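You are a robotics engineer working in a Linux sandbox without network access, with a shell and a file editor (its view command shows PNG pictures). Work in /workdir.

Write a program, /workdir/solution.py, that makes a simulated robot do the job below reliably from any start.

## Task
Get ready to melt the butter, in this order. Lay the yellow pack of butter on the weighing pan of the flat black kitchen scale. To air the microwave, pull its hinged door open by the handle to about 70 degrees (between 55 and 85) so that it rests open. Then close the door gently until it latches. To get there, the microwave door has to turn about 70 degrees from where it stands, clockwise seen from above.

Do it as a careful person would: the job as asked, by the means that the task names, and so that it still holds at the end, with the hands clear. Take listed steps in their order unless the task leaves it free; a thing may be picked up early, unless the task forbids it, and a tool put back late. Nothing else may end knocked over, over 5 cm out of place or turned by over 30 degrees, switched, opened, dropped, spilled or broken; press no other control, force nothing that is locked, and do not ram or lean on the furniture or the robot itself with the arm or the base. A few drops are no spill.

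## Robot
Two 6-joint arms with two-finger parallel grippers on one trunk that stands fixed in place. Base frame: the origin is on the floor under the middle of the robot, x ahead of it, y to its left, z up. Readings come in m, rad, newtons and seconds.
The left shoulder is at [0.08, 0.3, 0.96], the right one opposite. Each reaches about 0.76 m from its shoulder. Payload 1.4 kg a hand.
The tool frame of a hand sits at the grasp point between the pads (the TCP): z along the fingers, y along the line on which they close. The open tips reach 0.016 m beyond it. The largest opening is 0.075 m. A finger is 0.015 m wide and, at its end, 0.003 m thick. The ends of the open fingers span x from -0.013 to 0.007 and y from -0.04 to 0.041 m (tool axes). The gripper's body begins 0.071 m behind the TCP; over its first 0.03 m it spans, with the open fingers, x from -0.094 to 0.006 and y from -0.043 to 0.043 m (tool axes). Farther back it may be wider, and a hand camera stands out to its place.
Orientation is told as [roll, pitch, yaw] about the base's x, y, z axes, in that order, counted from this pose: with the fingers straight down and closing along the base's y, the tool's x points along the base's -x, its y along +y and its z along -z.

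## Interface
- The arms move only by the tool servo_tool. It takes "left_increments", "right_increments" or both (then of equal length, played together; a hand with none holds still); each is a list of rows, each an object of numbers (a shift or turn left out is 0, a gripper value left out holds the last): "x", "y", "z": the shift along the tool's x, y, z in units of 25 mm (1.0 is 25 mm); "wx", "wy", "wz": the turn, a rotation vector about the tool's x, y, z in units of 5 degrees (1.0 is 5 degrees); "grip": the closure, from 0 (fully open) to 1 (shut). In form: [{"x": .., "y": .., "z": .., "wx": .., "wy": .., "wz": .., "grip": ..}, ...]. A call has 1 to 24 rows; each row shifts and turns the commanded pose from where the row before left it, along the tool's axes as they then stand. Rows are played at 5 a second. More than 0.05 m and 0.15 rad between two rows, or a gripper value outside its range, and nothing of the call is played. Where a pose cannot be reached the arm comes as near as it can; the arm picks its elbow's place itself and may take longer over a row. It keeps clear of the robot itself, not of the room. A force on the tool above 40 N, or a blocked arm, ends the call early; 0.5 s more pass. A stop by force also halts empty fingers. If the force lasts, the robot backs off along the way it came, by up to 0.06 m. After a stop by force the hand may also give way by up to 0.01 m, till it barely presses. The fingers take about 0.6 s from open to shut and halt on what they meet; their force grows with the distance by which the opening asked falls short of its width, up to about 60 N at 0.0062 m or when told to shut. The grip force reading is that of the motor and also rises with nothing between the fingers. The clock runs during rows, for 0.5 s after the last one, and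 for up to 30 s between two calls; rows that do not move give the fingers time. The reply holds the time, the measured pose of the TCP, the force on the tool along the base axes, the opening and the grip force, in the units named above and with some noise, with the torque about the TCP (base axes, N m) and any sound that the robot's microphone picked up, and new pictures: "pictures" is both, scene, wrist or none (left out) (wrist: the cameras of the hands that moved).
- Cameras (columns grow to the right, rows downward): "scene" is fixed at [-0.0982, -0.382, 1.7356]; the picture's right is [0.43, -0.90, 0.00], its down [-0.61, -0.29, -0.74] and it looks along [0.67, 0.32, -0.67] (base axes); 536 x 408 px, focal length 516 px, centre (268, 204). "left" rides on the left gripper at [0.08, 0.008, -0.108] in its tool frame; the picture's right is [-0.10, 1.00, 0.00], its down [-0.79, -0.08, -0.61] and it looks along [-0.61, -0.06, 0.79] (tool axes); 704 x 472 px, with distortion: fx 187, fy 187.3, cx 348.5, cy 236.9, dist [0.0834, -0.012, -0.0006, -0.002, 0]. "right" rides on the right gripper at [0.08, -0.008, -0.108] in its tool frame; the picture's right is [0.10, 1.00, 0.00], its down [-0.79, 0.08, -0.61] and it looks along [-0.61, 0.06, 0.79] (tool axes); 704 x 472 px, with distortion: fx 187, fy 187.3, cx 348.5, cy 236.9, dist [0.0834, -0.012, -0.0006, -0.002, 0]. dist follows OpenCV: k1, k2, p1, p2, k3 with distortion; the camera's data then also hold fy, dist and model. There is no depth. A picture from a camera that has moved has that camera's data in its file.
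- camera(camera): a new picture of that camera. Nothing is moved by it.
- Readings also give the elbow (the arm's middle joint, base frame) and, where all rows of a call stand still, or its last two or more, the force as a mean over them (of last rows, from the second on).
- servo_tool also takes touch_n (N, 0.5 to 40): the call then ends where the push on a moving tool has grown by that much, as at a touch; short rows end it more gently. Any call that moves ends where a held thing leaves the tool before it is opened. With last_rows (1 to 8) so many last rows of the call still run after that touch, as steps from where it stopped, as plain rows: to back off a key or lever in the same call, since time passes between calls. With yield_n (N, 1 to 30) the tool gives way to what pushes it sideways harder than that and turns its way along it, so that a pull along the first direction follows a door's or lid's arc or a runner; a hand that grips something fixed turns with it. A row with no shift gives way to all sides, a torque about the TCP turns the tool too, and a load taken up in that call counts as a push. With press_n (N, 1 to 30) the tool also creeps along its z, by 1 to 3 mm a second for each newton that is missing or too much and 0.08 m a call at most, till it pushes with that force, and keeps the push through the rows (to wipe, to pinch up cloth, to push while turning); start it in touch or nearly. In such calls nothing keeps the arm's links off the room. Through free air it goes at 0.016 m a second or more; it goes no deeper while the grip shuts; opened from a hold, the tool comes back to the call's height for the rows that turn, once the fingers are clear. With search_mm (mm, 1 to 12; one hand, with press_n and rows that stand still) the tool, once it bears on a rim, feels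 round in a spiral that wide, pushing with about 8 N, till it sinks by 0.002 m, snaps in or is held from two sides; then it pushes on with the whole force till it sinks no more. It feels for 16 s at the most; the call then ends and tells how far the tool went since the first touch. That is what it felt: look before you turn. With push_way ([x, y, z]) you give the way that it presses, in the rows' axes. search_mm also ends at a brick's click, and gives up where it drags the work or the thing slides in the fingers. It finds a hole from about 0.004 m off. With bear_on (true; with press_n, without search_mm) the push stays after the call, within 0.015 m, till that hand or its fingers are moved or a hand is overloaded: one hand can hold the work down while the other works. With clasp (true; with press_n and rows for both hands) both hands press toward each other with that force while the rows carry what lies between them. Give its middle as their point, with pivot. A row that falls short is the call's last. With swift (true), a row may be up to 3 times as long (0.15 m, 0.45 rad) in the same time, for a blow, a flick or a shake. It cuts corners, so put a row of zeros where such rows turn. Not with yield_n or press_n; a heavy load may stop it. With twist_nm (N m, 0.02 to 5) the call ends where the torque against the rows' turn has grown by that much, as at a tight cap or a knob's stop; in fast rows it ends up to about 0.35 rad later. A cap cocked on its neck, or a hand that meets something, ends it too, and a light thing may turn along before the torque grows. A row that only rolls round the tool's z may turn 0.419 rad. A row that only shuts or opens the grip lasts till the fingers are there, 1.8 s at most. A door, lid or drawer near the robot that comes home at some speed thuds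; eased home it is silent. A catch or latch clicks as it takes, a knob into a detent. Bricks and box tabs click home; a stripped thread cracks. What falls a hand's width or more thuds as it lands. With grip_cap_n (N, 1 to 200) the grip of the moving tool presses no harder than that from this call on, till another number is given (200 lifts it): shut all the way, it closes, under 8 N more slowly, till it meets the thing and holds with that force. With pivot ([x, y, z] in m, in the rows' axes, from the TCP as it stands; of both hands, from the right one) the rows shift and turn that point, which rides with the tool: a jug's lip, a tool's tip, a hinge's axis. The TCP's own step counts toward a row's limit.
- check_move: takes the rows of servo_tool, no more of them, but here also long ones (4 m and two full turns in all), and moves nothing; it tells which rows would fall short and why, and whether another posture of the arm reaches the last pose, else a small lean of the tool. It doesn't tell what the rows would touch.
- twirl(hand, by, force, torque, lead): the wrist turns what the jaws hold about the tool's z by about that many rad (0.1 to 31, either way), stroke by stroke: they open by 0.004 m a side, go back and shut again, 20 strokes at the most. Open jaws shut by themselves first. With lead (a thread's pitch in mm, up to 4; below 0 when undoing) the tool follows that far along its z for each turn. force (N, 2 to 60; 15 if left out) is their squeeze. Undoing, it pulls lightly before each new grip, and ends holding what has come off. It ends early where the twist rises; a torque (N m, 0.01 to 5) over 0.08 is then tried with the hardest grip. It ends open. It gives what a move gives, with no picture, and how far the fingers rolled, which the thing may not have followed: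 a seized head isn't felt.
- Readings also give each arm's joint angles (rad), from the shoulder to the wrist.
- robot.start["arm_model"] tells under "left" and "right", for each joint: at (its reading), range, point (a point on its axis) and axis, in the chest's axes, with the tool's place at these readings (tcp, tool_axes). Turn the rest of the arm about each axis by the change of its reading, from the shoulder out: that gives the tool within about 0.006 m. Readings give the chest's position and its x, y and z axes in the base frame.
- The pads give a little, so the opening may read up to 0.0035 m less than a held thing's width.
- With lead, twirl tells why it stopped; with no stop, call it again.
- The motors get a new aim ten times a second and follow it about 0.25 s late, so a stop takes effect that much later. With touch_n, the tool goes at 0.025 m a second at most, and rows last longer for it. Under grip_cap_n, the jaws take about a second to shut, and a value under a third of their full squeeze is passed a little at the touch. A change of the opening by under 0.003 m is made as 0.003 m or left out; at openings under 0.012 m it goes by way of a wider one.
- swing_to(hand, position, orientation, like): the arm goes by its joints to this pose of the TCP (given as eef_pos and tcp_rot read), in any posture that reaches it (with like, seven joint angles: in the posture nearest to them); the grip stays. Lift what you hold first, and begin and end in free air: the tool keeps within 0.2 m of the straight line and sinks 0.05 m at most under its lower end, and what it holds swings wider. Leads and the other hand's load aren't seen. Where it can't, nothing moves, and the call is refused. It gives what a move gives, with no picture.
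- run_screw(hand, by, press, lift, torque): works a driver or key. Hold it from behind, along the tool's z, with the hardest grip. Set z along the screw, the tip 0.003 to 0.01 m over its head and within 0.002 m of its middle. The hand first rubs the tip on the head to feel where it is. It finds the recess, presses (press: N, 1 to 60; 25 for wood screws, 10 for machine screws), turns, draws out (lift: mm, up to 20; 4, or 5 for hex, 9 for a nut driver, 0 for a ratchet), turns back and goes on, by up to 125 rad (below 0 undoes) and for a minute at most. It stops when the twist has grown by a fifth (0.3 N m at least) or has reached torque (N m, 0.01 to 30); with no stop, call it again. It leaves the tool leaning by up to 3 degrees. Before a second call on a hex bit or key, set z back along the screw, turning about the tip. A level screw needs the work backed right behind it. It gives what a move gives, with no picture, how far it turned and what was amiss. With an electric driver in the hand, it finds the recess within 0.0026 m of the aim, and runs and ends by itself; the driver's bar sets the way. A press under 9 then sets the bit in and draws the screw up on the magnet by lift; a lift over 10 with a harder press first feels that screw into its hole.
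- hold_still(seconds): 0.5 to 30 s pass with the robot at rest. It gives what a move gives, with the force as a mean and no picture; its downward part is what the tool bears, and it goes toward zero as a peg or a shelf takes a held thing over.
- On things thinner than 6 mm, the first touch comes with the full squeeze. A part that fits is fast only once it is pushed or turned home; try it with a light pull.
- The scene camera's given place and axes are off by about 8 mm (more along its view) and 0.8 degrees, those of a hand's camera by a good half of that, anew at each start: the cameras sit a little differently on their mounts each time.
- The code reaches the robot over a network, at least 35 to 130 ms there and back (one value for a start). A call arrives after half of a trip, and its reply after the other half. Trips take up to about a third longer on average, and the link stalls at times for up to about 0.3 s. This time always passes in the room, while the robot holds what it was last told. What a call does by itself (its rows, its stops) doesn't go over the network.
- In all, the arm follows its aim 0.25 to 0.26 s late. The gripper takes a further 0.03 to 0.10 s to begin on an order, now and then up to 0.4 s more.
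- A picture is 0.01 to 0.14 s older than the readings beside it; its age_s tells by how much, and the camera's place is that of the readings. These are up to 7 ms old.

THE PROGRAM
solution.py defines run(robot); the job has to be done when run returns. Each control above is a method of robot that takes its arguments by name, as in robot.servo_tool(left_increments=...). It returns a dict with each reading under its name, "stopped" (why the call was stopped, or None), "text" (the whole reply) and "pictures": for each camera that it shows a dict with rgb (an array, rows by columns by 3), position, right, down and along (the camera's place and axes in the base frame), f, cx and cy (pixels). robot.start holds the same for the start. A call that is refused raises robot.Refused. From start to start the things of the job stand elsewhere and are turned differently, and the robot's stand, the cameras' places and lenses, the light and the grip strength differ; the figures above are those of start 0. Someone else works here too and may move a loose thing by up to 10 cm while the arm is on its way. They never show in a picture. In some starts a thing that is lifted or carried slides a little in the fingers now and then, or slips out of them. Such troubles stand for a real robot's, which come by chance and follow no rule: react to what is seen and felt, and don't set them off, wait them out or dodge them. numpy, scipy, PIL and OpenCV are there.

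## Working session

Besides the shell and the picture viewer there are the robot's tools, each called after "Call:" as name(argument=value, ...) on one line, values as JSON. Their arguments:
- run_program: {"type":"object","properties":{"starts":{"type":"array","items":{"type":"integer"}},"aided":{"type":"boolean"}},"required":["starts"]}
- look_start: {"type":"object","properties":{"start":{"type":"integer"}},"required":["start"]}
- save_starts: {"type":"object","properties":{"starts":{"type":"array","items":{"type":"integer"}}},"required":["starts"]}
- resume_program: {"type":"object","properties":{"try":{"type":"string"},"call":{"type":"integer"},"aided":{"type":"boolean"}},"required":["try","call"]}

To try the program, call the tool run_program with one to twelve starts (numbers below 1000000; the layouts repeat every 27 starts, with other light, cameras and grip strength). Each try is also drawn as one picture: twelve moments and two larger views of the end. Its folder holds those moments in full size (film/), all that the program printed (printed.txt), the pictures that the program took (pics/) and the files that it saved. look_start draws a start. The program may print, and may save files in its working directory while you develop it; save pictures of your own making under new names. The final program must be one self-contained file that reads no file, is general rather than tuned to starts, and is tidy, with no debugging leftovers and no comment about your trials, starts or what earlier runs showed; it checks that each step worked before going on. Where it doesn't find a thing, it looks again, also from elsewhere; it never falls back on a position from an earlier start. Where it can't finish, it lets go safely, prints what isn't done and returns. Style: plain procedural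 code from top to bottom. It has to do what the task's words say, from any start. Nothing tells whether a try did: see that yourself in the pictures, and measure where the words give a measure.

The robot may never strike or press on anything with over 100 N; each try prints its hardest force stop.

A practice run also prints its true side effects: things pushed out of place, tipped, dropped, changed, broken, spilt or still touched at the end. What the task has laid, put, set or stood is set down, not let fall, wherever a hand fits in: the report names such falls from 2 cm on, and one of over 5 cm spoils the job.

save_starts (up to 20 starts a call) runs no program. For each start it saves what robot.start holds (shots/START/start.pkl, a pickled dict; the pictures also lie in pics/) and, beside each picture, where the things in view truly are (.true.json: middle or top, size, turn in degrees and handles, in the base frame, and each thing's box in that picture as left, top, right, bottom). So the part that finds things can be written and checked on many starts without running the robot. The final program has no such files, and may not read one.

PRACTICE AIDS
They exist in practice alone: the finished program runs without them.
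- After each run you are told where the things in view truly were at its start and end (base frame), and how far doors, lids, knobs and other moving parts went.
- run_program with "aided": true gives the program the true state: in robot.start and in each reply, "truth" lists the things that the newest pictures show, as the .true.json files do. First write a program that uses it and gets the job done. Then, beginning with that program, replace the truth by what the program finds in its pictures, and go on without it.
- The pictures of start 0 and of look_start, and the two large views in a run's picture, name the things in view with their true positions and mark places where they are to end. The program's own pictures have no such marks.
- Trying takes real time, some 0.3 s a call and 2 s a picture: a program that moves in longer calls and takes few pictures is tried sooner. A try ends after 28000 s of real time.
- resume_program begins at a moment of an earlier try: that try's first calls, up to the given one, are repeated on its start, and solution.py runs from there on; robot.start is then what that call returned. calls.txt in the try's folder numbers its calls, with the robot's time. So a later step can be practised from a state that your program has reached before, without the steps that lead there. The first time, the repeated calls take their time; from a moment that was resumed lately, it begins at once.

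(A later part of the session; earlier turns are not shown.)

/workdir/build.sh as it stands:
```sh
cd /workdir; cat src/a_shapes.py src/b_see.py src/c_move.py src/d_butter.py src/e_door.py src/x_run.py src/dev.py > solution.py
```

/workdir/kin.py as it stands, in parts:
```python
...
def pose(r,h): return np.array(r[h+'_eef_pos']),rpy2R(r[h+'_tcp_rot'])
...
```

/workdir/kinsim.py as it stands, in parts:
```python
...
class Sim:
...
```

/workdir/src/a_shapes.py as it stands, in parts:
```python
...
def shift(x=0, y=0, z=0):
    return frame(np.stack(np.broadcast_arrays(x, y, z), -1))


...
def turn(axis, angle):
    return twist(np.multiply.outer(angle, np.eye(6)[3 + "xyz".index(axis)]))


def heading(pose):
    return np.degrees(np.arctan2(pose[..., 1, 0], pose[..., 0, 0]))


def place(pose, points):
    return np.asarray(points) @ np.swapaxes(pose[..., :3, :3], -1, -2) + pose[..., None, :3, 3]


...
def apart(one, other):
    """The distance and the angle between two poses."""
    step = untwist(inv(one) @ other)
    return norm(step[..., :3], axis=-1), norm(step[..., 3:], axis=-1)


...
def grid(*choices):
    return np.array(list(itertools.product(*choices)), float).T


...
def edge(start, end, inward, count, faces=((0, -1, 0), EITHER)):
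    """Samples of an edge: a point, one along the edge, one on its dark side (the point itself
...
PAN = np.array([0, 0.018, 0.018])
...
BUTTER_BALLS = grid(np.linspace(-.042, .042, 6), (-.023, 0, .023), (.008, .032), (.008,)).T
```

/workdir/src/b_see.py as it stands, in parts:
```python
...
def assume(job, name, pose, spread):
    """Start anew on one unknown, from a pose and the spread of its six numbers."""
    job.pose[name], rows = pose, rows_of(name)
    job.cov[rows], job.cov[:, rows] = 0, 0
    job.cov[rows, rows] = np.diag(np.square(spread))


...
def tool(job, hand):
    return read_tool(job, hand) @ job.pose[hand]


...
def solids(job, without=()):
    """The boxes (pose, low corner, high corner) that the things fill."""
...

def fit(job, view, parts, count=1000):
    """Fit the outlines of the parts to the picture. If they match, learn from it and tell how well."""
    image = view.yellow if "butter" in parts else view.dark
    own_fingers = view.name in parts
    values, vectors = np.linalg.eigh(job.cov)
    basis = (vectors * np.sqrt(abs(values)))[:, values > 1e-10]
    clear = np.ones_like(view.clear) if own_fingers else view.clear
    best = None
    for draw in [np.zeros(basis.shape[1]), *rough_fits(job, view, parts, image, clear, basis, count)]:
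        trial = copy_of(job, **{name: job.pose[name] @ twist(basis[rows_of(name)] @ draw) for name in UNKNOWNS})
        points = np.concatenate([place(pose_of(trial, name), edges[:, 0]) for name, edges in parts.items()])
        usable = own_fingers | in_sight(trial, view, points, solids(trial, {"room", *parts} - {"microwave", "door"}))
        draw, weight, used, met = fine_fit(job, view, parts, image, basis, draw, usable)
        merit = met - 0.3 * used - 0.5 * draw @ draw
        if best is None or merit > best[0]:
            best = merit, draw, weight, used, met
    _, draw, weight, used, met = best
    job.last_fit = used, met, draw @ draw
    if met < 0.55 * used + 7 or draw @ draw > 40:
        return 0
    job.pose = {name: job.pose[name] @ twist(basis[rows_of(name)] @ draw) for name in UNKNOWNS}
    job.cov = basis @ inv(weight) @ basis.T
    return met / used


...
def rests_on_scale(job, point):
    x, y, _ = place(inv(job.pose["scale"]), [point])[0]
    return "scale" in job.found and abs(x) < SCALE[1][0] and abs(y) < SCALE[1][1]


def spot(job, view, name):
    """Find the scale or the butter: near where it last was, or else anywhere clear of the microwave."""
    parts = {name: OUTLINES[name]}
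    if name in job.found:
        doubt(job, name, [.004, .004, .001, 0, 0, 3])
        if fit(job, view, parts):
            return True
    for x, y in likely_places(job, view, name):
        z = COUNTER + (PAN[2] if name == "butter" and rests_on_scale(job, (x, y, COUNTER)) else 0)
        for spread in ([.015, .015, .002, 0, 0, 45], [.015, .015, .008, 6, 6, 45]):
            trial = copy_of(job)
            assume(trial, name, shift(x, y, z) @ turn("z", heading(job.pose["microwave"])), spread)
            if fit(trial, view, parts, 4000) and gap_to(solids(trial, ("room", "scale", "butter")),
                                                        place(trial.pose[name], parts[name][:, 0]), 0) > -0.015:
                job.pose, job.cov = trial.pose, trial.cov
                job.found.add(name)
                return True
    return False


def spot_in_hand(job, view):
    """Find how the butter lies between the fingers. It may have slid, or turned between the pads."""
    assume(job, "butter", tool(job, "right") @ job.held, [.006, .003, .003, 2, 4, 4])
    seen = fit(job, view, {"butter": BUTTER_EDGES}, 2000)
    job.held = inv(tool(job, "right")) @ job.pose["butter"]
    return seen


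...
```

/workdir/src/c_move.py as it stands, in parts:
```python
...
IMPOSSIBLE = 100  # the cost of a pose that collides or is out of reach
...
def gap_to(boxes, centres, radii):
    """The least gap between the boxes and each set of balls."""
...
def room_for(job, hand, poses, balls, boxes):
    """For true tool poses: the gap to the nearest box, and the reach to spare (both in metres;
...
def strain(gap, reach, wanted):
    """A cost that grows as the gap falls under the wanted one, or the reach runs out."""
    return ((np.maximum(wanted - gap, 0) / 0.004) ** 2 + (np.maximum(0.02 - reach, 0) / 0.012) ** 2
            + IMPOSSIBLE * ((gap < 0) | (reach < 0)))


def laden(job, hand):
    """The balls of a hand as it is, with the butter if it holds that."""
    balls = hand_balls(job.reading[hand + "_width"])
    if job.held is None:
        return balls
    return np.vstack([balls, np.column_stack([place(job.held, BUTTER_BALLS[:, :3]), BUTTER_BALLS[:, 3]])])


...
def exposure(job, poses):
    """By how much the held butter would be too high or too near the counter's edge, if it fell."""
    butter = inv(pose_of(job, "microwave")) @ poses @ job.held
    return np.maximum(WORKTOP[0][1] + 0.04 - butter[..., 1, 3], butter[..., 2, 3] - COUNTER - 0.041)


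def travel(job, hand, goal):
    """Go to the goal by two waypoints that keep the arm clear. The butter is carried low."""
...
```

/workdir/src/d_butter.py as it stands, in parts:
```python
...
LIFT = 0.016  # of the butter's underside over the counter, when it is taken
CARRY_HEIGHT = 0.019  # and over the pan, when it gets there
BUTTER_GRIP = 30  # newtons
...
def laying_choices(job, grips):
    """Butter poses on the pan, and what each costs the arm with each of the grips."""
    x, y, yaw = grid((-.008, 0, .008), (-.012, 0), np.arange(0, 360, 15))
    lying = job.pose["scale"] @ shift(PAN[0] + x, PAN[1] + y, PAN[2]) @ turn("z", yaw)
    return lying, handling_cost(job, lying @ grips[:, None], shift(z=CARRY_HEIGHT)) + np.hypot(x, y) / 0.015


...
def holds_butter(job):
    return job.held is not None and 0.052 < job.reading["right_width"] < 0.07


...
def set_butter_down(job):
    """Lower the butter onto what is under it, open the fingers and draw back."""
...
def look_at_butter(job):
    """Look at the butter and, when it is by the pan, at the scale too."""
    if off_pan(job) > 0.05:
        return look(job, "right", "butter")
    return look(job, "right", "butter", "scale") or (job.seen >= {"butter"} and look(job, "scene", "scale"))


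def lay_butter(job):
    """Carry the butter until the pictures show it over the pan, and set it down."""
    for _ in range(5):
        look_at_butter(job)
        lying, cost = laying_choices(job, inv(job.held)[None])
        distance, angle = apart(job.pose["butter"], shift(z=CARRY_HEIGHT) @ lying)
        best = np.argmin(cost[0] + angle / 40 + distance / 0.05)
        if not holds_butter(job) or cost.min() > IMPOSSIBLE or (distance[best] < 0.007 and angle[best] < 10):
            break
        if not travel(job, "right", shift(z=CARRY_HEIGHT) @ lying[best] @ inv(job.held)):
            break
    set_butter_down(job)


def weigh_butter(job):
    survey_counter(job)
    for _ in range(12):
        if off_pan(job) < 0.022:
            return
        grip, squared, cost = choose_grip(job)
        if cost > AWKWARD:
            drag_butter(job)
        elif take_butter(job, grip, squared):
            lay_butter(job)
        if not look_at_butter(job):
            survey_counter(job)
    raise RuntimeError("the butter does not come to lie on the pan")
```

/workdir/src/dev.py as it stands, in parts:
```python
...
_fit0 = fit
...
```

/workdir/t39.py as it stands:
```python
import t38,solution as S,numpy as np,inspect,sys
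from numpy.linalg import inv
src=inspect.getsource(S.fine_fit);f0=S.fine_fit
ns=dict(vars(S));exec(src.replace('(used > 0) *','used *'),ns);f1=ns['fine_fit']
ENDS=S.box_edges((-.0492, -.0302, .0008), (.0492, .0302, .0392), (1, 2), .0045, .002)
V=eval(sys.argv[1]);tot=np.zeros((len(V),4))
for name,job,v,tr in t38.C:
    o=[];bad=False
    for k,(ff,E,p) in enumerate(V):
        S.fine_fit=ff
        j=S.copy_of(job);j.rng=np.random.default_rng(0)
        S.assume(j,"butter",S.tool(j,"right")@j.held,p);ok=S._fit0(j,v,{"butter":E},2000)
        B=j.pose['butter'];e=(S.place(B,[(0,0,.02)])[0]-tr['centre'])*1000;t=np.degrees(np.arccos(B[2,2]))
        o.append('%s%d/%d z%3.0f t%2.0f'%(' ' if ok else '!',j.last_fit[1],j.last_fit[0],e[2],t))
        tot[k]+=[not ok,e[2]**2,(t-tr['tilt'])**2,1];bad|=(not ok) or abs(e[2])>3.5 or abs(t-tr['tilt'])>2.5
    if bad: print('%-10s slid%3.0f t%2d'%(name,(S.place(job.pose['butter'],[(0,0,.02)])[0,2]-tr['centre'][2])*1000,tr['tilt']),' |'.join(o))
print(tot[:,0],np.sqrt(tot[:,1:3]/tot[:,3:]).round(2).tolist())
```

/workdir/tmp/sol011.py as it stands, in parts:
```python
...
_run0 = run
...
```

```bash
cd /workdir && python3 - <<'E'
def sub(f,a,b):
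    s=open(f).read(); assert s.count(a)==1,(f,a,s.count(a)); open(f,'w').write(s.replace(a,b))
s=open('src/d_butter.py').read()
a=s.index('def lay_butter');b=s.index('def weigh_butter')
s=s[:a]+'''def beside_scale(job, goal):
    """The pose at the goal's height from which the held butter is to cross the scale's edge."""
    butter = job.pose["butter"]
    x, y, share = grid(np.arange(-.24, .25, .02), np.arange(-.24, .25, .02), (0, .5, 1))
    poses = shift(x, y) @ goal @ turn("z", share * heading(inv(goal) @ butter))
    stages = np.stack([poses, shift(z=LIFT - PAN[2] - CARRY_HEIGHT) @ poses]) @ inv(job.held)
    gap, reach = room_for(job, "right", stages, laden(job, "right"), solids(job, ["butter"]))
    cost = strain(gap.min(0), reach.min(0), 0.02) + IMPOSSIBLE * (exposure(job, stages[1]) > 0.01)
    return poses[np.argmin(cost + np.hypot(x, y) / 0.04 + apart(butter, poses)[0] / 0.06 + abs(share - 0.5))]


def lay_butter(job):
    """Carry the butter until the pictures show it over the pan, and set it down. As it may slide
    in the fingers, it crosses the scale's edge only once it is seen to hang high enough."""
    for _ in range(7):
        look_at_butter(job)
        butter = job.pose["butter"]
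        lying, cost = laying_choices(job, inv(job.held)[None])
        distance, angle = apart(butter, shift(z=CARRY_HEIGHT) @ lying)
        best = np.argmin(cost[0] + angle / 40 + distance / 0.05)
        if not holds_butter(job) or cost.min() > IMPOSSIBLE or (distance[best] < 0.009 and angle[best] < 10):
            break
        goal = shift(z=CARRY_HEIGHT) @ lying[best]
        if goal[2, 3] - butter[2, 3] > 0.008 and not rests_on_scale(job, butter[:3, 3]):
            goal = beside_scale(job, goal)
        if not travel(job, "right", goal @ inv(job.held)):
            break
    set_butter_down(job)


'''+s[b:]
open('src/d_butter.py','w').write(s)
sub('src/d_butter.py','CARRY_HEIGHT = 0.019','CARRY_HEIGHT = 0.024')
sub('src/c_move.py','COUNTER - 0.041','COUNTER - 0.046')
sub('src/b_see.py','It may have slid, or turned between the pads."""\n    assume(job, "butter", tool(job, "right") @ job.held, [.006, .003, .003, 2, 4, 4])','It may have slid down."""\n    assume(job, "butter", tool(job, "right") @ job.held, [.005, .003, .008, 2.5, 1, 3])')
sub('src/b_see.py','def fit(job, view, parts, count=1000):','def fit(job, view, parts, count=1000, proof=7):')
sub('src/b_see.py','0.55 * used + 7','0.55 * used + proof')
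sub('src/b_see.py','''            if fit(trial, view, parts, 4000) and gap_to(solids(trial, ("room", "scale", "butter")),
                                                        place(trial.pose[name], parts[name][:, 0]), 0) > -0.015:
''','''            if not fit(trial, view, parts, 4000, proof=12):
                continue
            outline = place(trial.pose[name], parts[name][:, 0])
            if gap_to(solids(trial, ("room", "scale", "butter")), outline, 0) > -0.015:
''')
sub('src/dev.py','def fit(job, view, parts, count=1000):\n    t = _tm.time(); ok = _fit0(job, view, parts, count)','def fit(job, view, parts, count=1000, **k):\n    t = _tm.time(); ok = _fit0(job, view, parts, count, **k)')
E
sh build.sh; python3 t39.py "[(f0,S.BUTTER_EDGES,[.005,.003,.008,2.5,1,3])]"; grep -h "ok.* \(scale\|butter\) \[" runs/01[134]*/dbg.txt | awk '$1=="#5"||$1=="#6"||$1=="#7"||$1=="#8"{print $5}' | awk -F/ '{printf "%d ", $1-0.55*$2}' | tr ' ' '\n' | sort -n | head -12 | tr '\n' ' '
```

```text
011_14#25  slid -2 t 3  37/37 z -4 t 2
011_18#22  slid  7 t 6  28/35 z  5 t 0
011_18#25  slid  6 t 6  28/35 z  6 t 1
011_8#34   slid-16 t17  31/35 z-16 t 1
012_3#98   slid  1 t 0  28/33 z  3 t 3
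014_64#22  slid -9 t 9  38/41 z -9 t 1
014_79#20  slid  6 t 6  32/38 z  6 t 1
014_79#24  slid  7 t 4  34/38 z  6 t 1
014_79#28  slid  3 t 5  39/39 z -0 t 2
[0.] [[3.34, 3.08]]
13 14 15 15 17 18 19 19 19 20 21 22 
```

```bash
cd /workdir && cat > t40.py <<'E'
import kinsim,solution as S,sys,time,numpy as np
S.air_microwave=S.shut_microwave=lambda j:None
_b=S.beside_scale
def b(job,goal):
    p=_b(job,goal);g=S.gap_to([(job.pose['scale'],*S.SCALE)],S.place(S.shift(z=-.04)@p,S.BUTTER_BALLS[:,:3]),.008)
    print('[from %.0f to %.0f gap %.0f]'%(1000*S.apart(p,job.pose['butter'])[0],1000*S.apart(p,goal)[0],1000*g),end=' ');return p
S.beside_scale=b
for n in range(int(sys.argv[1]),27,2):
    s=kinsim.Sim(n,n,0);t=time.time();S.print=lambda m:print(n,m[:4] if m[0]=='D' else m,end=' ')
    S._run0(s);print('calls %d'%s.calls,' '.join('%s %.0f/%.0f'%(k,v[0]*1000,v[1]*1000) for k,v in s.worst.items() if k in('carry','set_bur')),flush=True)
E
(python3 t40.py 0 > tmp/o0.txt 2>&1 &); python3 t40.py 1 > tmp/o1.txt 2>&1; sleep 25; cat tmp/o0.txt tmp/o1.txt
```

```text
[from 86 to 201 gap 17] 0 Done calls 14 carry 15/84 set_bur 18/105
[from 62 to 171 gap 39] 2 Done calls 14 carry 15/44 set_bur 12/125
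[from 108 to 165 gap 16] 4 Done calls 14 carry 19/51 set_bur 8/123
[from 46 to 184 gap 15] 6 Done calls 14 carry 13/57 set_bur 7/45
[from 156 to 201 gap 15] 8 Done calls 14 carry 14/25 set_bur 11/25
[from 26 to 206 gap 20] 10 Done calls 14 carry 23/24 set_bur 12/26
[from 140 to 184 gap 16] 12 Done calls 14 carry 14/34 set_bur 11/82
[from 86 to 200 gap 25] 14 Done calls 14 carry 15/28 set_bur 15/121
[from 43 to 224 gap 33] 16 Done calls 14 carry 16/17 set_bur 13/20
[from 79 to 201 gap 19] 18 Done calls 14 carry 16/100 set_bur 13/102
[from 76 to 184 gap 21] 20 Done calls 14 carry 19/99 set_bur 11/90
[from 34 to 200 gap 22] 22 Done calls 14 carry 22/15 set_bur 13/16
[from 28 to 184 gap 19] 24 Done calls 14 carry 20/52 set_bur 12/38
[from 29 to 221 gap 33] 26 Done calls 14 carry 16/54 set_bur 11/42
[from 28 to 181 gap 16] 1 Done calls 14 carry 19/78 set_bur 11/78
[from 135 to 221 gap 38] 3 Done calls 15 carry 7/27 set_bur 18/75
[from 78 to 181 gap 21] 5 Done calls 14 carry 20/89 set_bur 11/82
[from 63 to 181 gap 25] 7 Done calls 14 carry 20/48 set_bur 11/44
[from 113 to 201 gap 19] 9 Done calls 15 carry 11/62 set_bur 13/64
[from 29 to 197 gap 18] 11 Done calls 14 carry 20/20 set_bur 11/21
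[from 88 to 200 gap 17] 13 Done calls 14 carry 15/68 set_bur 13/128
[from 71 to 204 gap 30] 15 Done calls 14 carry 18/102 set_bur 11/89
[from 148 to 221 gap 17] 17 Done calls 14 carry 16/33 set_bur 13/29
[from 47 to 201 gap 26] 19 Done calls 14 carry 15/52 set_bur 8/118
[from 98 to 201 gap 17] 21 Done calls 14 carry 19/47 set_bur 11/24
[from 57 to 200 gap 27] 23 Done calls 14 carry 14/18 set_bur 11/20
[from 61 to 181 gap 17] 25 Done calls 14 carry 15/40 set_bur 13/87
```

Call:
run_program(starts=[79,69,70,71,74,75,77,80,54,76], aided=true)

```text
start 79: the program ran to its end; ended at 235 s after 109 calls; force stops 0; side effects: none; picture: runs/015_start79/film.png
truly, at the start (base frame, m): butter pack middle [0.619, -0.223, 0.93], turned 125.0 degrees; kitchen scale pan top [0.591, -0.464, 0.928], turned -135.0 degrees; microwave door middle [0.857, -0.184, 1.061], turned to 0.0 degrees (shut 0.0, open 100.0); kitchen scale tare button middle [0.479, -0.429, 0.929], slid to -0.0 (shut 0.0, open 0.002); oven temperature dial middle [0.541, -0.187, 0.816], turned to -0.0 degrees (shut 0.0, open 260.0); kitchen scale middle [0.578, -0.451, 0.919], turned -135.0 degrees; microwave start button middle [0.657, -0.361, 0.959], slid to -0.0 (shut 0.0, open 0.002); microwave stop button middle [0.688, -0.33, 0.959], slid to -0.0 (shut 0.0, open 0.002); microwave time dial middle [0.666, -0.339, 1.067], turned to -0.0 degrees (shut 0.0, open 330.0); white vinegar bottle middle [0.46, 0.368, 1.326], turned -45.0 degrees
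truly, at the end (base frame, m): butter pack middle [0.584, -0.457, 0.948], turned 137.0 degrees; kitchen scale pan top [0.591, -0.464, 0.928], turned -135.0 degrees; microwave door middle [0.857, -0.184, 1.061], turned to -0.0 degrees (shut 0.0, open 100.0); kitchen scale tare button middle [0.479, -0.429, 0.929], slid to -0.0 (shut 0.0, open 0.002); microwave time dial middle [0.666, -0.339, 1.067], turned to -0.0 degrees (shut 0.0, open 330.0); kitchen scale middle [0.578, -0.451, 0.919], turned -135.0 degrees; microwave start button middle [0.657, -0.361, 0.959], slid to -0.0 (shut 0.0, open 0.002); microwave stop button middle [0.688, -0.33, 0.959], slid to -0.0 (shut 0.0, open 0.002); oven temperature dial middle [0.541, -0.187, 0.816], turned to -0.0 degrees (shut 0.0, open 260.0)
truly, parts that move: microwave door turns from 0 (shut) to 100 (open) degrees: 0 at the start, 0 to 65.2 on the way, -0 at the end; kitchen scale tare button slides from 0 (shut) to 2 (open) mm: -0 at the start, -0 to -0 on the way, -0 at the end; oven temperature dial turns from 0 (shut) to 260 (open) degrees: -0 at the start, -0 to -0 on the way, -0 at the end; microwave start button slides from 0 (shut) to 2 (open) mm: -0 at the start, -0 to -0 on the way, -0 at the end; microwave stop button slides from 0 (shut) to 2 (open) mm: -0 at the start, -0 to -0 on the way, -0 at the end; microwave time dial turns from 0 (shut) to 330 (open) degrees: -0 at the start, -0 to -0 on the way, -0 at the end; oven mode dial turns from 0 (shut) to 270 (open) degrees: 0 at the start, 0 to 0 on the way, 0 at the end; microwave turntable turns from 0 (shut) to 90 (open) degrees: 0 at the start, 0 to 0 on the way, 0 at the end
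Done: the butter is on the scale, and the microwave is aired and latched.

start 69: the program ran to its end; ended at 219 s after 104 calls; force stops 0; side effects: none; picture: runs/015_start69/film.png
truly, at the start (base frame, m): butter pack middle [0.547, -0.217, 0.93], turned -177.0 degrees; kitchen scale pan top [0.474, -0.474, 0.928], turned -135.0 degrees; microwave door middle [0.786, -0.184, 1.061], turned to 0.0 degrees (shut 0.0, open 100.0); oven temperature dial middle [0.47, -0.187, 0.816], turned to -0.0 degrees (shut 0.0, open 260.0); kitchen scale tare button middle [0.362, -0.44, 0.929], slid to -0.0 (shut 0.0, open 0.002); kitchen scale middle [0.462, -0.462, 0.919], turned -135.0 degrees; microwave start button middle [0.586, -0.361, 0.959], slid to -0.0 (shut 0.0, open 0.002); microwave stop button middle [0.617, -0.33, 0.959], slid to -0.0 (shut 0.0, open 0.002); microwave time dial middle [0.595, -0.339, 1.067], turned to -0.0 degrees (shut 0.0, open 330.0)
truly, at the end (base frame, m): butter pack middle [0.478, -0.477, 0.948], turned -180.0 degrees; kitchen scale pan top [0.474, -0.474, 0.928], turned -135.0 degrees; microwave door middle [0.786, -0.184, 1.061], turned to -0.0 degrees (shut 0.0, open 100.0); kitchen scale tare button middle [0.362, -0.44, 0.929], slid to -0.0 (shut 0.0, open 0.002); microwave time dial middle [0.595, -0.339, 1.067], turned to -0.0 degrees (shut 0.0, open 330.0); kitchen scale middle [0.462, -0.462, 0.919], turned -135.0 degrees; microwave start button middle [0.586, -0.361, 0.959], slid to -0.0 (shut 0.0, open 0.002); microwave stop button middle [0.617, -0.33, 0.959], slid to -0.0 (shut 0.0, open 0.002); oven temperature dial middle [0.47, -0.187, 0.816], turned to -0.0 degrees (shut 0.0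, open 260.0)
truly, parts that move: microwave door turns from 0 (shut) to 100 (open) degrees: 0 at the start, 0 to 59.9 on the way, -0 at the end; oven temperature dial turns from 0 (shut) to 260 (open) degrees: -0 at the start, -0 to -0 on the way, -0 at the end; kitchen scale tare button slides from 0 (shut) to 2 (open) mm: -0 at the start, -0 to -0 on the way, -0 at the end; microwave start button slides from 0 (shut) to 2 (open) mm: -0 at the start, -0 to -0 on the way, -0 at the end; microwave stop button slides from 0 (shut) to 2 (open) mm: -0 at the start, -0 to -0 on the way, -0 at the end; microwave time dial turns from 0 (shut) to 330 (open) degrees: -0 at the start, -0 to -0 on the way, -0 at the end; oven mode dial turns from 0 (shut) to 270 (open) degrees: 0 at the start, 0 to 0 on the way, 0 at the end; microwave turntable turns from 0 (shut) to 90 (open) degrees: 0 at the start, 0 to 0 on the way, 0 at the end
Done: the butter is on the scale, and the microwave is aired and latched.

start 70: the program ran to its end; ended at 255 s after 123 calls; force stops 0; side effects: none; picture: runs/015_start70/film.png
truly, at the start (base frame, m): butter pack middle [0.626, -0.257, 0.93], turned -17.0 degrees; kitchen scale pan top [0.648, -0.507, 0.928], turned -135.0 degrees; microwave door middle [0.893, -0.148, 1.061], turned to 0.0 degrees (shut 0.0, open 100.0); kitchen scale tare button middle [0.536, -0.472, 0.929], slid to -0.0 (shut 0.0, open 0.002); oven temperature dial middle [0.576, -0.152, 0.816], turned to -0.0 degrees (shut 0.0, open 260.0); kitchen scale middle [0.636, -0.494, 0.919], turned -135.0 degrees; microwave start button middle [0.692, -0.325, 0.959], slid to -0.0 (shut 0.0, open 0.002); microwave stop button middle [0.724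, -0.294, 0.959], slid to -0.0 (shut 0.0, open 0.002); microwave time dial middle [0.702, -0.303, 1.067], turned to -0.0 degrees (shut 0.0, open 330.0)
truly, at the end (base frame, m): butter pack middle [0.65, -0.509, 0.948], turned -14.0 degrees; kitchen scale pan top [0.648, -0.507, 0.928], turned -135.0 degrees; microwave door middle [0.893, -0.148, 1.061], turned to -0.0 degrees (shut 0.0, open 100.0); kitchen scale tare button middle [0.536, -0.472, 0.929], slid to -0.0 (shut 0.0, open 0.002); microwave time dial middle [0.702, -0.303, 1.067], turned to -0.0 degrees (shut 0.0, open 330.0); microwave start button middle [0.692, -0.325, 0.959], slid to -0.0 (shut 0.0, open 0.002); kitchen scale middle [0.636, -0.494, 0.919], turned -135.0 degrees; microwave stop button middle [0.724, -0.294, 0.959], slid to -0.0 (shut 0.0, open 0.002); oven temperature dial middle [0.576, -0.152, 0.816], turned to -0.0 degrees (shut 0.0, open 260.0)
truly, parts that move: microwave door turns from 0 (shut) to 100 (open) degrees: 0 at the start, 0 to 67.4 on the way, -0 at the end; kitchen scale tare button slides from 0 (shut) to 2 (open) mm: -0 at the start, -0 to -0 on the way, -0 at the end; oven temperature dial turns from 0 (shut) to 260 (open) degrees: -0 at the start, -0 to -0 on the way, -0 at the end; microwave start button slides from 0 (shut) to 2 (open) mm: -0 at the start, -0 to -0 on the way, -0 at the end; microwave stop button slides from 0 (shut) to 2 (open) mm: -0 at the start, -0 to -0 on the way, -0 at the end; microwave time dial turns from 0 (shut) to 330 (open) degrees: -0 at the start, -0 to -0 on the way, -0 at the end; microwave turntable turns from 0 (shut) to 90 (open) degrees: 0 at the start, 0 to 0 on the way, 0 at the end; oven mode dial turns from 0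 (shut) to 270 (open) degrees: 0 at the start, 0 to 0 on the way, 0 at the end
Done: the butter is on the scale, and the microwave is aired and latched.

start 71: the program ran to its end; ended at 226 s after 103 calls; force stops 0; side effects: none; picture: runs/015_start71/film.png
truly, at the start (base frame, m): butter pack middle [0.617, -0.144, 0.93], turned 54.0 degrees; kitchen scale pan top [0.556, -0.486, 0.928], turned -135.0 degrees; microwave door middle [0.822, -0.148, 1.061], turned to 0.0 degrees (shut 0.0, open 100.0); oven temperature dial middle [0.505, -0.152, 0.816], turned to -0.0 degrees (shut 0.0, open 260.0); kitchen scale tare button middle [0.444, -0.451, 0.929], slid to -0.0 (shut 0.0, open 0.002); kitchen scale middle [0.544, -0.473, 0.919], turned -135.0 degrees; microwave start button middle [0.622, -0.325, 0.959], slid to -0.0 (shut 0.0, open 0.002); microwave stop button middle [0.653, -0.294, 0.959], slid to -0.0 (shut 0.0, open 0.002); microwave time dial middle [0.631, -0.303, 1.067], turned to -0.0 degrees (shut 0.0, open 330.0)
truly, at the end (base frame, m): butter pack middle [0.559, -0.488, 0.948], turned 31.0 degrees; kitchen scale pan top [0.556, -0.486, 0.928], turned -135.0 degrees; microwave door middle [0.822, -0.148, 1.061], turned to -0.0 degrees (shut 0.0, open 100.0); kitchen scale tare button middle [0.444, -0.451, 0.929], slid to -0.0 (shut 0.0, open 0.002); microwave time dial middle [0.631, -0.303, 1.067], turned to -0.0 degrees (shut 0.0, open 330.0); kitchen scale middle [0.544, -0.473, 0.919], turned -135.0 degrees; microwave start button middle [0.622, -0.325, 0.959], slid to -0.0 (shut 0.0, open 0.002); microwave stop button middle [0.653, -0.294, 0.959], slid to -0.0 (shut 0.0, open 0.002); oven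 temperature dial middle [0.505, -0.152, 0.816], turned to -0.0 degrees (shut 0.0, open 260.0)
truly, parts that move: microwave door turns from 0 (shut) to 100 (open) degrees: 0 at the start, 0 to 68.4 on the way, -0 at the end; oven temperature dial turns from 0 (shut) to 260 (open) degrees: -0 at the start, -0 to -0 on the way, -0 at the end; kitchen scale tare button slides from 0 (shut) to 2 (open) mm: -0 at the start, -0 to -0 on the way, -0 at the end; microwave start button slides from 0 (shut) to 2 (open) mm: -0 at the start, -0 to -0 on the way, -0 at the end; microwave stop button slides from 0 (shut) to 2 (open) mm: -0 at the start, -0 to -0 on the way, -0 at the end; microwave time dial turns from 0 (shut) to 330 (open) degrees: -0 at the start, -0 to -0 on the way, -0 at the end; oven mode dial turns from 0 (shut) to 270 (open) degrees: 0 at the start, 0 to 0 on the way, 0 at the end; microwave turntable turns from 0 (shut) to 90 (open) degrees: 0 at the start, 0 to 0 on the way, 0 at the end
Done: the butter is on the scale, and the microwave is aired and latched.

start 74: the program ran to its end; ended at 241 s after 108 calls; force stops 0; side effects: none; picture: runs/015_start74/film.png
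truly, at the start (base frame, m): butter pack middle [0.527, -0.272, 0.93], turned -14.0 degrees; kitchen scale pan top [0.465, -0.52, 0.928], turned -135.0 degrees; microwave door middle [0.786, -0.184, 1.061], turned to 0.0 degrees (shut 0.0, open 100.0); kitchen scale tare button middle [0.352, -0.485, 0.929], slid to -0.0 (shut 0.0, open 0.002); kitchen scale middle [0.452, -0.507, 0.919], turned -135.0 degrees; oven mode dial middle [0.71, 0.053, 0.816], turned to 0.0 degrees (shut 0.0, open 270.0); oven temperature dial middle [0.47, -0.187, 0.816], turned to -0.0 degrees (shut 0.0, open 260.0); oven door middle [0.611, -0.088, 0.53], turned to -0.0 degrees (shut 0.0, open 88.0); microwave start button middle [0.586, -0.361, 0.959], slid to -0.0 (shut 0.0, open 0.002); microwave time dial middle [0.595, -0.339, 1.067], turned to -0.0 degrees (shut 0.0, open 330.0)
truly, at the end (base frame, m): butter pack middle [0.46, -0.518, 0.948], turned -15.0 degrees; kitchen scale pan top [0.465, -0.52, 0.928], turned -135.0 degrees; microwave door middle [0.786, -0.184, 1.061], turned to -0.0 degrees (shut 0.0, open 100.0); microwave time dial middle [0.595, -0.339, 1.067], turned to -0.0 degrees (shut 0.0, open 330.0); kitchen scale tare button middle [0.352, -0.485, 0.929], slid to -0.0 (shut 0.0, open 0.002); microwave start button middle [0.586, -0.361, 0.959], slid to -0.0 (shut 0.0, open 0.002); kitchen scale middle [0.452, -0.507, 0.919], turned -135.0 degrees; microwave stop button middle [0.617, -0.33, 0.959], slid to -0.0 (shut 0.0, open 0.002); oven temperature dial middle [0.47, -0.187, 0.816], turned to -0.0 degrees (shut 0.0, open 260.0)
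truly, parts that move: microwave door turns from 0 (shut) to 100 (open) degrees: 0 at the start, 0 to 62.5 on the way, -0 at the end; kitchen scale tare button slides from 0 (shut) to 2 (open) mm: -0 at the start, -0 to -0 on the way, -0 at the end; oven mode dial turns from 0 (shut) to 270 (open) degrees: 0 at the start, 0 to 0 on the way, 0 at the end; oven temperature dial turns from 0 (shut) to 260 (open) degrees: -0 at the start, -0 to -0 on the way, -0 at the end; oven door turns from 0 (shut) to 88 (open) degrees: -0 at the start, -0 to -0 on the way, -0 at the end; microwave start button slides from 0 (shut) to 2 (open) mm: -0 at the start, -0 to -0 on the way, -0 at the end; microwave time dial turns from 0 (shut) to 330 (open) degrees: -0 at the start, -0 to -0 on the way, -0 at the end; microwave stop button slides from 0 (shut) to 2 (open) mm: -0 at the start, -0 to -0 on the way, -0 at the end
Done: the butter is on the scale, and the microwave is aired and latched.

start 75: the program ran to its end; ended at 222 s after 109 calls; force stops 0; side effects: none; picture: runs/015_start75/film.png
truly, at the start (base frame, m): butter pack middle [0.586, -0.211, 0.93], turned 35.0 degrees; kitchen scale pan top [0.503, -0.482, 0.928], turned -135.0 degrees; microwave door middle [0.822, -0.148, 1.061], turned to 0.0 degrees (shut 0.0, open 100.0); kitchen scale tare button middle [0.39, -0.447, 0.929], slid to -0.0 (shut 0.0, open 0.002); oven temperature dial middle [0.505, -0.152, 0.816], turned to -0.0 degrees (shut 0.0, open 260.0); kitchen scale middle [0.49, -0.469, 0.919], turned -135.0 degrees; microwave stop button middle [0.653, -0.294, 0.959], slid to -0.0 (shut 0.0, open 0.002); microwave time dial middle [0.631, -0.303, 1.067], turned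 to -0.0 degrees (shut 0.0, open 330.0); salt shaker middle [0.291, 0.496, 1.254], turned -45.0 degrees; pepper mill middle [0.351, 0.45, 1.3], turned -45.0 degrees; white vinegar bottle middle [0.425, 0.404, 1.326], turned -45.0 degrees
truly, at the end (base frame, m): butter pack middle [0.504, -0.485, 0.948], turned 30.0 degrees; kitchen scale pan top [0.503, -0.482, 0.928], turned -135.0 degrees; microwave door middle [0.822, -0.148, 1.061], turned to -0.0 degrees (shut 0.0, open 100.0); kitchen scale tare button middle [0.39, -0.447, 0.929], slid to -0.0 (shut 0.0, open 0.002); kitchen scale middle [0.49, -0.469, 0.919], turned -135.0 degrees; microwave time dial middle [0.631, -0.303, 1.067], turned to -0.0 degrees (shut 0.0, open 330.0); microwave start button middle [0.622, -0.325, 0.959], slid to -0.0 (shut 0.0, open 0.002); microwave stop button middle [0.653, -0.294, 0.959], slid to -0.0 (shut 0.0, open 0.002); oven temperature dial middle [0.505, -0.152, 0.816], turned to -0.0 degrees (shut 0.0, open 260.0)
truly, parts that move: microwave door turns from 0 (shut) to 100 (open) degrees: 0 at the start, 0 to 68.4 on the way, -0 at the end; kitchen scale tare button slides from 0 (shut) to 2 (open) mm: -0 at the start, -0 to -0 on the way, -0 at the end; oven temperature dial turns from 0 (shut) to 260 (open) degrees: -0 at the start, -0 to -0 on the way, -0 at the end; microwave stop button slides from 0 (shut) to 2 (open) mm: -0 at the start, -0 to -0 on the way, -0 at the end; microwave time dial turns from 0 (shut) to 330 (open) degrees: -0 at the start, -0 to -0 on the way, -0 at the end; microwave start button slides from 0 (shut) to 2 (open) mm: -0 at the start, -0 to -0 on the way, -0 at the end; oven mode dial turns from 0 (shut) to 270 (open) degrees: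 0 at the start, 0 to 0 on the way, 0 at the end; oven door turns from 0 (shut) to 88 (open) degrees: -0 at the start, -0 to -0 on the way, -0 at the end
Done: the butter is on the scale, and the microwave is aired and latched.

start 77: the program ran to its end; ended at 231 s after 110 calls; force stops 0; side effects: none; picture: runs/015_start77/film.png
truly, at the start (base frame, m): butter pack middle [0.603, -0.275, 0.93], turned 137.0 degrees; kitchen scale pan top [0.595, -0.525, 0.928], turned -135.0 degrees; microwave door middle [0.857, -0.184, 1.061], turned to 0.0 degrees (shut 0.0, open 100.0); kitchen scale tare button middle [0.483, -0.49, 0.929], slid to -0.0 (shut 0.0, open 0.002); oven temperature dial middle [0.541, -0.187, 0.816], turned to -0.0 degrees (shut 0.0, open 260.0); kitchen scale middle [0.583, -0.512, 0.919], turned -135.0 degrees; microwave start button middle [0.657, -0.361, 0.959], slid to -0.0 (shut 0.0, open 0.002); microwave stop button middle [0.688, -0.33, 0.959], slid to -0.0 (shut 0.0, open 0.002); microwave time dial middle [0.666, -0.339, 1.067], turned to -0.0 degrees (shut 0.0, open 330.0); pepper mill middle [0.386, 0.414, 1.3], turned -45.0 degrees
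truly, at the end (base frame, m): butter pack middle [0.602, -0.53, 0.948], turned 134.0 degrees; kitchen scale pan top [0.595, -0.525, 0.928], turned -135.0 degrees; microwave door middle [0.857, -0.184, 1.061], turned to -0.0 degrees (shut 0.0, open 100.0); kitchen scale tare button middle [0.483, -0.49, 0.929], slid to -0.0 (shut 0.0, open 0.002); microwave time dial middle [0.666, -0.339, 1.067], turned to -0.0 degrees (shut 0.0, open 330.0); microwave start button middle [0.657, -0.361, 0.959], slid to -0.0 (shut 0.0, open 0.002); kitchen scale middle [0.583, -0.512, 0.919], turned -135.0 degrees; microwave stop button middle [0.688, -0.33, 0.959], slid to -0.0 (shut 0.0, open 0.002); oven temperature dial middle [0.541, -0.187, 0.816], turned to -0.0 degrees (shut 0.0, open 260.0)
truly, parts that move: microwave door turns from 0 (shut) to 100 (open) degrees: 0 at the start, 0 to 65.6 on the way, -0 at the end; kitchen scale tare button slides from 0 (shut) to 2 (open) mm: -0 at the start, -0 to -0 on the way, -0 at the end; oven temperature dial turns from 0 (shut) to 260 (open) degrees: -0 at the start, -0 to -0 on the way, -0 at the end; microwave start button slides from 0 (shut) to 2 (open) mm: -0 at the start, -0 to -0 on the way, -0 at the end; microwave stop button slides from 0 (shut) to 2 (open) mm: -0 at the start, -0 to -0 on the way, -0 at the end; microwave time dial turns from 0 (shut) to 330 (open) degrees: -0 at the start, -0 to -0 on the way, -0 at the end; oven mode dial turns from 0 (shut) to 270 (open) degrees: 0 at the start, 0 to 0 on the way, 0 at the end; microwave turntable turns from 0 (shut) to 90 (open) degrees: 0 at the start, 0 to 0 on the way, 0 at the end
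Done: the butter is on the scale, and the microwave is aired and latched.

start 80: the program ran to its end; ended at 237 s after 110 calls; force stops 0; side effects: none; picture: runs/015_start80/film.png
truly, at the start (base frame, m): butter pack middle [0.553, -0.239, 0.93], turned -172.0 degrees; kitchen scale pan top [0.52, -0.464, 0.928], turned -135.0 degrees; microwave door middle [0.786, -0.184, 1.061], turned to 0.0 degrees (shut 0.0, open 100.0); oven temperature dial middle [0.47, -0.187, 0.816], turned to -0.0 degrees (shut 0.0, open 260.0); kitchen scale tare button middle [0.408, -0.429, 0.929], slid to -0.0 (shut 0.0, open 0.002); oven mode dial middle [0.71, 0.053, 0.816], turned to 0.0 degrees (shut 0.0, open 270.0); kitchen scale middle [0.508, -0.451, 0.919], turned -135.0 degrees; microwave start button middle [0.586, -0.361, 0.959], slid to -0.0 (shut 0.0, open 0.002); microwave stop button middle [0.617, -0.33, 0.959], slid to -0.0 (shut 0.0, open 0.002); microwave time dial middle [0.595, -0.339, 1.067], turned to -0.0 degrees (shut 0.0, open 330.0); oven door middle [0.611, -0.088, 0.53], turned to -0.0 degrees (shut 0.0, open 88.0)
truly, at the end (base frame, m): butter pack middle [0.519, -0.466, 0.948], turned 179.0 degrees; kitchen scale pan top [0.52, -0.464, 0.928], turned -135.0 degrees; microwave door middle [0.786, -0.184, 1.061], turned to -0.0 degrees (shut 0.0, open 100.0); kitchen scale tare button middle [0.408, -0.429, 0.929], slid to -0.0 (shut 0.0, open 0.002); microwave time dial middle [0.595, -0.339, 1.067], turned to -0.0 degrees (shut 0.0, open 330.0); kitchen scale middle [0.508, -0.451, 0.919], turned -135.0 degrees; microwave start button middle [0.586, -0.361, 0.959], slid to -0.0 (shut 0.0, open 0.002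); microwave stop button middle [0.617, -0.33, 0.959], slid to -0.0 (shut 0.0, open 0.002); oven temperature dial middle [0.47, -0.187, 0.816], turned to -0.0 degrees (shut 0.0, open 260.0)
truly, parts that move: microwave door turns from 0 (shut) to 100 (open) degrees: 0 at the start, 0 to 63 on the way, -0 at the end; oven temperature dial turns from 0 (shut) to 260 (open) degrees: -0 at the start, -0 to -0 on the way, -0 at the end; kitchen scale tare button slides from 0 (shut) to 2 (open) mm: -0 at the start, -0 to -0 on the way, -0 at the end; oven mode dial turns from 0 (shut) to 270 (open) degrees: 0 at the start, 0 to 0 on the way, 0 at the end; microwave start button slides from 0 (shut) to 2 (open) mm: -0 at the start, -0 to -0 on the way, -0 at the end; microwave stop button slides from 0 (shut) to 2 (open) mm: -0 at the start, -0 to -0 on the way, -0 at the end; microwave time dial turns from 0 (shut) to 330 (open) degrees: -0 at the start, -0 to -0 on the way, -0 at the end; oven door turns from 0 (shut) to 88 (open) degrees: -0 at the start, -0 to -0 on the way, -0 at the end
Done: the butter is on the scale, and the microwave is aired and latched.

start 54: the program ran to its end; ended at 241 s after 106 calls; force stops 0; side effects: none; picture: runs/015_start54/film.png
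truly, at the start (base frame, m): butter pack middle [0.636, -0.18, 0.93], turned -143.0 degrees; kitchen scale pan top [0.553, -0.431, 0.928], turned -135.0 degrees; microwave door middle [0.822, -0.148, 1.061], turned to 0.0 degrees (shut 0.0, open 100.0); kitchen scale tare button middle [0.441, -0.397, 0.929], slid to -0.0 (shut 0.0, open 0.002); oven temperature dial middle [0.505, -0.152, 0.816], turned to -0.0 degrees (shut 0.0, open 260.0); kitchen scale middle [0.54, -0.419, 0.919], turned -135.0 degrees; microwave start button middle [0.622, -0.325, 0.959], slid to -0.0 (shut 0.0, open 0.002); microwave stop button middle [0.653, -0.294, 0.959], slid to -0.0 (shut 0.0, open 0.002); microwave time dial middle [0.631, -0.303, 1.067], turned to -0.0 degrees (shut 0.0, open 330.0); white vinegar bottle middle [0.425, 0.404, 1.326], turned -45.0 degrees
truly, at the end (base frame, m): butter pack middle [0.551, -0.435, 0.948], turned 180.0 degrees; kitchen scale pan top [0.553, -0.431, 0.928], turned -135.0 degrees; microwave door middle [0.822, -0.148, 1.061], turned to -0.0 degrees (shut 0.0, open 100.0); kitchen scale tare button middle [0.441, -0.397, 0.929], slid to -0.0 (shut 0.0, open 0.002); kitchen scale middle [0.54, -0.419, 0.919], turned -135.0 degrees; microwave time dial middle [0.631, -0.303, 1.067], turned to -0.0 degrees (shut 0.0, open 330.0); microwave start button middle [0.622, -0.325, 0.959], slid to -0.0 (shut 0.0, open 0.002); microwave stop button middle [0.653, -0.294, 0.959], slid to -0.0 (shut 0.0, open 0.002); oven temperature dial middle [0.505, -0.152, 0.816], turned to -0.0 degrees (shut 0.0, open 260.0)
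truly, parts that move: microwave door turns from 0 (shut) to 100 (open) degrees: 0 at the start, 0 to 65.1 on the way, -0 at the end; kitchen scale tare button slides from 0 (shut) to 2 (open) mm: -0 at the start, -0 to -0 on the way, -0 at the end; oven temperature dial turns from 0 (shut) to 260 (open) degrees: -0 at the start, -0 to -0 on the way, -0 at the end; microwave start button slides from 0 (shut) to 2 (open) mm: -0 at the start, -0 to -0 on the way, -0 at the end; microwave stop button slides from 0 (shut) to 2 (open) mm: -0 at the start, -0 to -0 on the way, -0 at the end; microwave time dial turns from 0 (shut) to 330 (open) degrees: -0 at the start, -0 to -0 on the way, -0 at the end; oven mode dial turns from 0 (shut) to 270 (open) degrees: 0 at the start, 0 to 0 on the way, 0 at the end; microwave turntable turns from 0 (shut) to 90 (open) degrees: 0 at the start, 0 to 0 on the way, 0 at the end
Done: the butter is on the scale, and the microwave is aired and latched.

start 76: the program ran to its end; ended at 385 s after 163 calls; force stops 1, the hardest at 40 N; side effects: microwave door is still touched; picture: runs/015_start76/film.png
truly, at the start (base frame, m): butter pack middle [0.568, -0.231, 0.93], turned -161.0 degrees; kitchen scale pan top [0.694, -0.412, 0.928], turned -135.0 degrees; microwave door middle [0.963, -0.078, 1.061], turned to 0.0 degrees (shut 0.0, open 100.0); kitchen scale middle [0.682, -0.399, 0.919], turned -135.0 degrees; oven temperature dial middle [0.647, -0.081, 0.816], turned to -0.0 degrees (shut 0.0, open 260.0)
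truly, at the end (base frame, m): butter pack middle [0.696, -0.413, 0.948], turned -178.0 degrees; kitchen scale pan top [0.694, -0.412, 0.928], turned -135.0 degrees; microwave door middle [0.919, -0.022, 1.061], turned to 21.9 degrees (shut 0.0, open 100.0); microwave stop button middle [0.794, -0.224, 0.959], slid to -0.0 (shut 0.0, open 0.002); oven temperature dial middle [0.647, -0.081, 0.816], turned to -0.0 degrees (shut 0.0, open 260.0); microwave time dial middle [0.772, -0.233, 1.067], turned to -0.0 degrees (shut 0.0, open 330.0); microwave start button middle [0.763, -0.255, 0.959], slid to -0.0 (shut 0.0, open 0.002); microwave turntable middle [1.085, -0.211, 0.958], turned to 0.0 degrees (shut 0.0, open 90.0); kitchen scale middle [0.682, -0.399, 0.919], turned -135.0 degrees
truly, parts that move: microwave door turns from 0 (shut) to 100 (open) degrees: 0 at the start, 0 to 69.4 on the way, 21.9 at the end; oven temperature dial turns from 0 (shut) to 260 (open) degrees: -0 at the start, -0 to -0 on the way, -0 at the end; microwave time dial turns from 0 (shut) to 330 (open) degrees: -0 at the start, -0 to -0 on the way, -0 at the end; microwave start button slides from 0 (shut) to 2 (open) mm: -0 at the start, -0 to -0 on the way, -0 at the end; kitchen scale tare button slides from 0 (shut) to 2 (open) mm: -0 at the start, -0 to -0 on the way, -0 at the end; microwave stop button slides from 0 (shut) to 2 (open) mm: -0 at the start, -0 to -0 on the way, -0 at the end; microwave turntable turns from 0 (shut) to 90 (open) degrees: 0 at the start, 0 to 0 on the way, 0 at the end
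Not done: shut the door (the door was not heard to latch).
```

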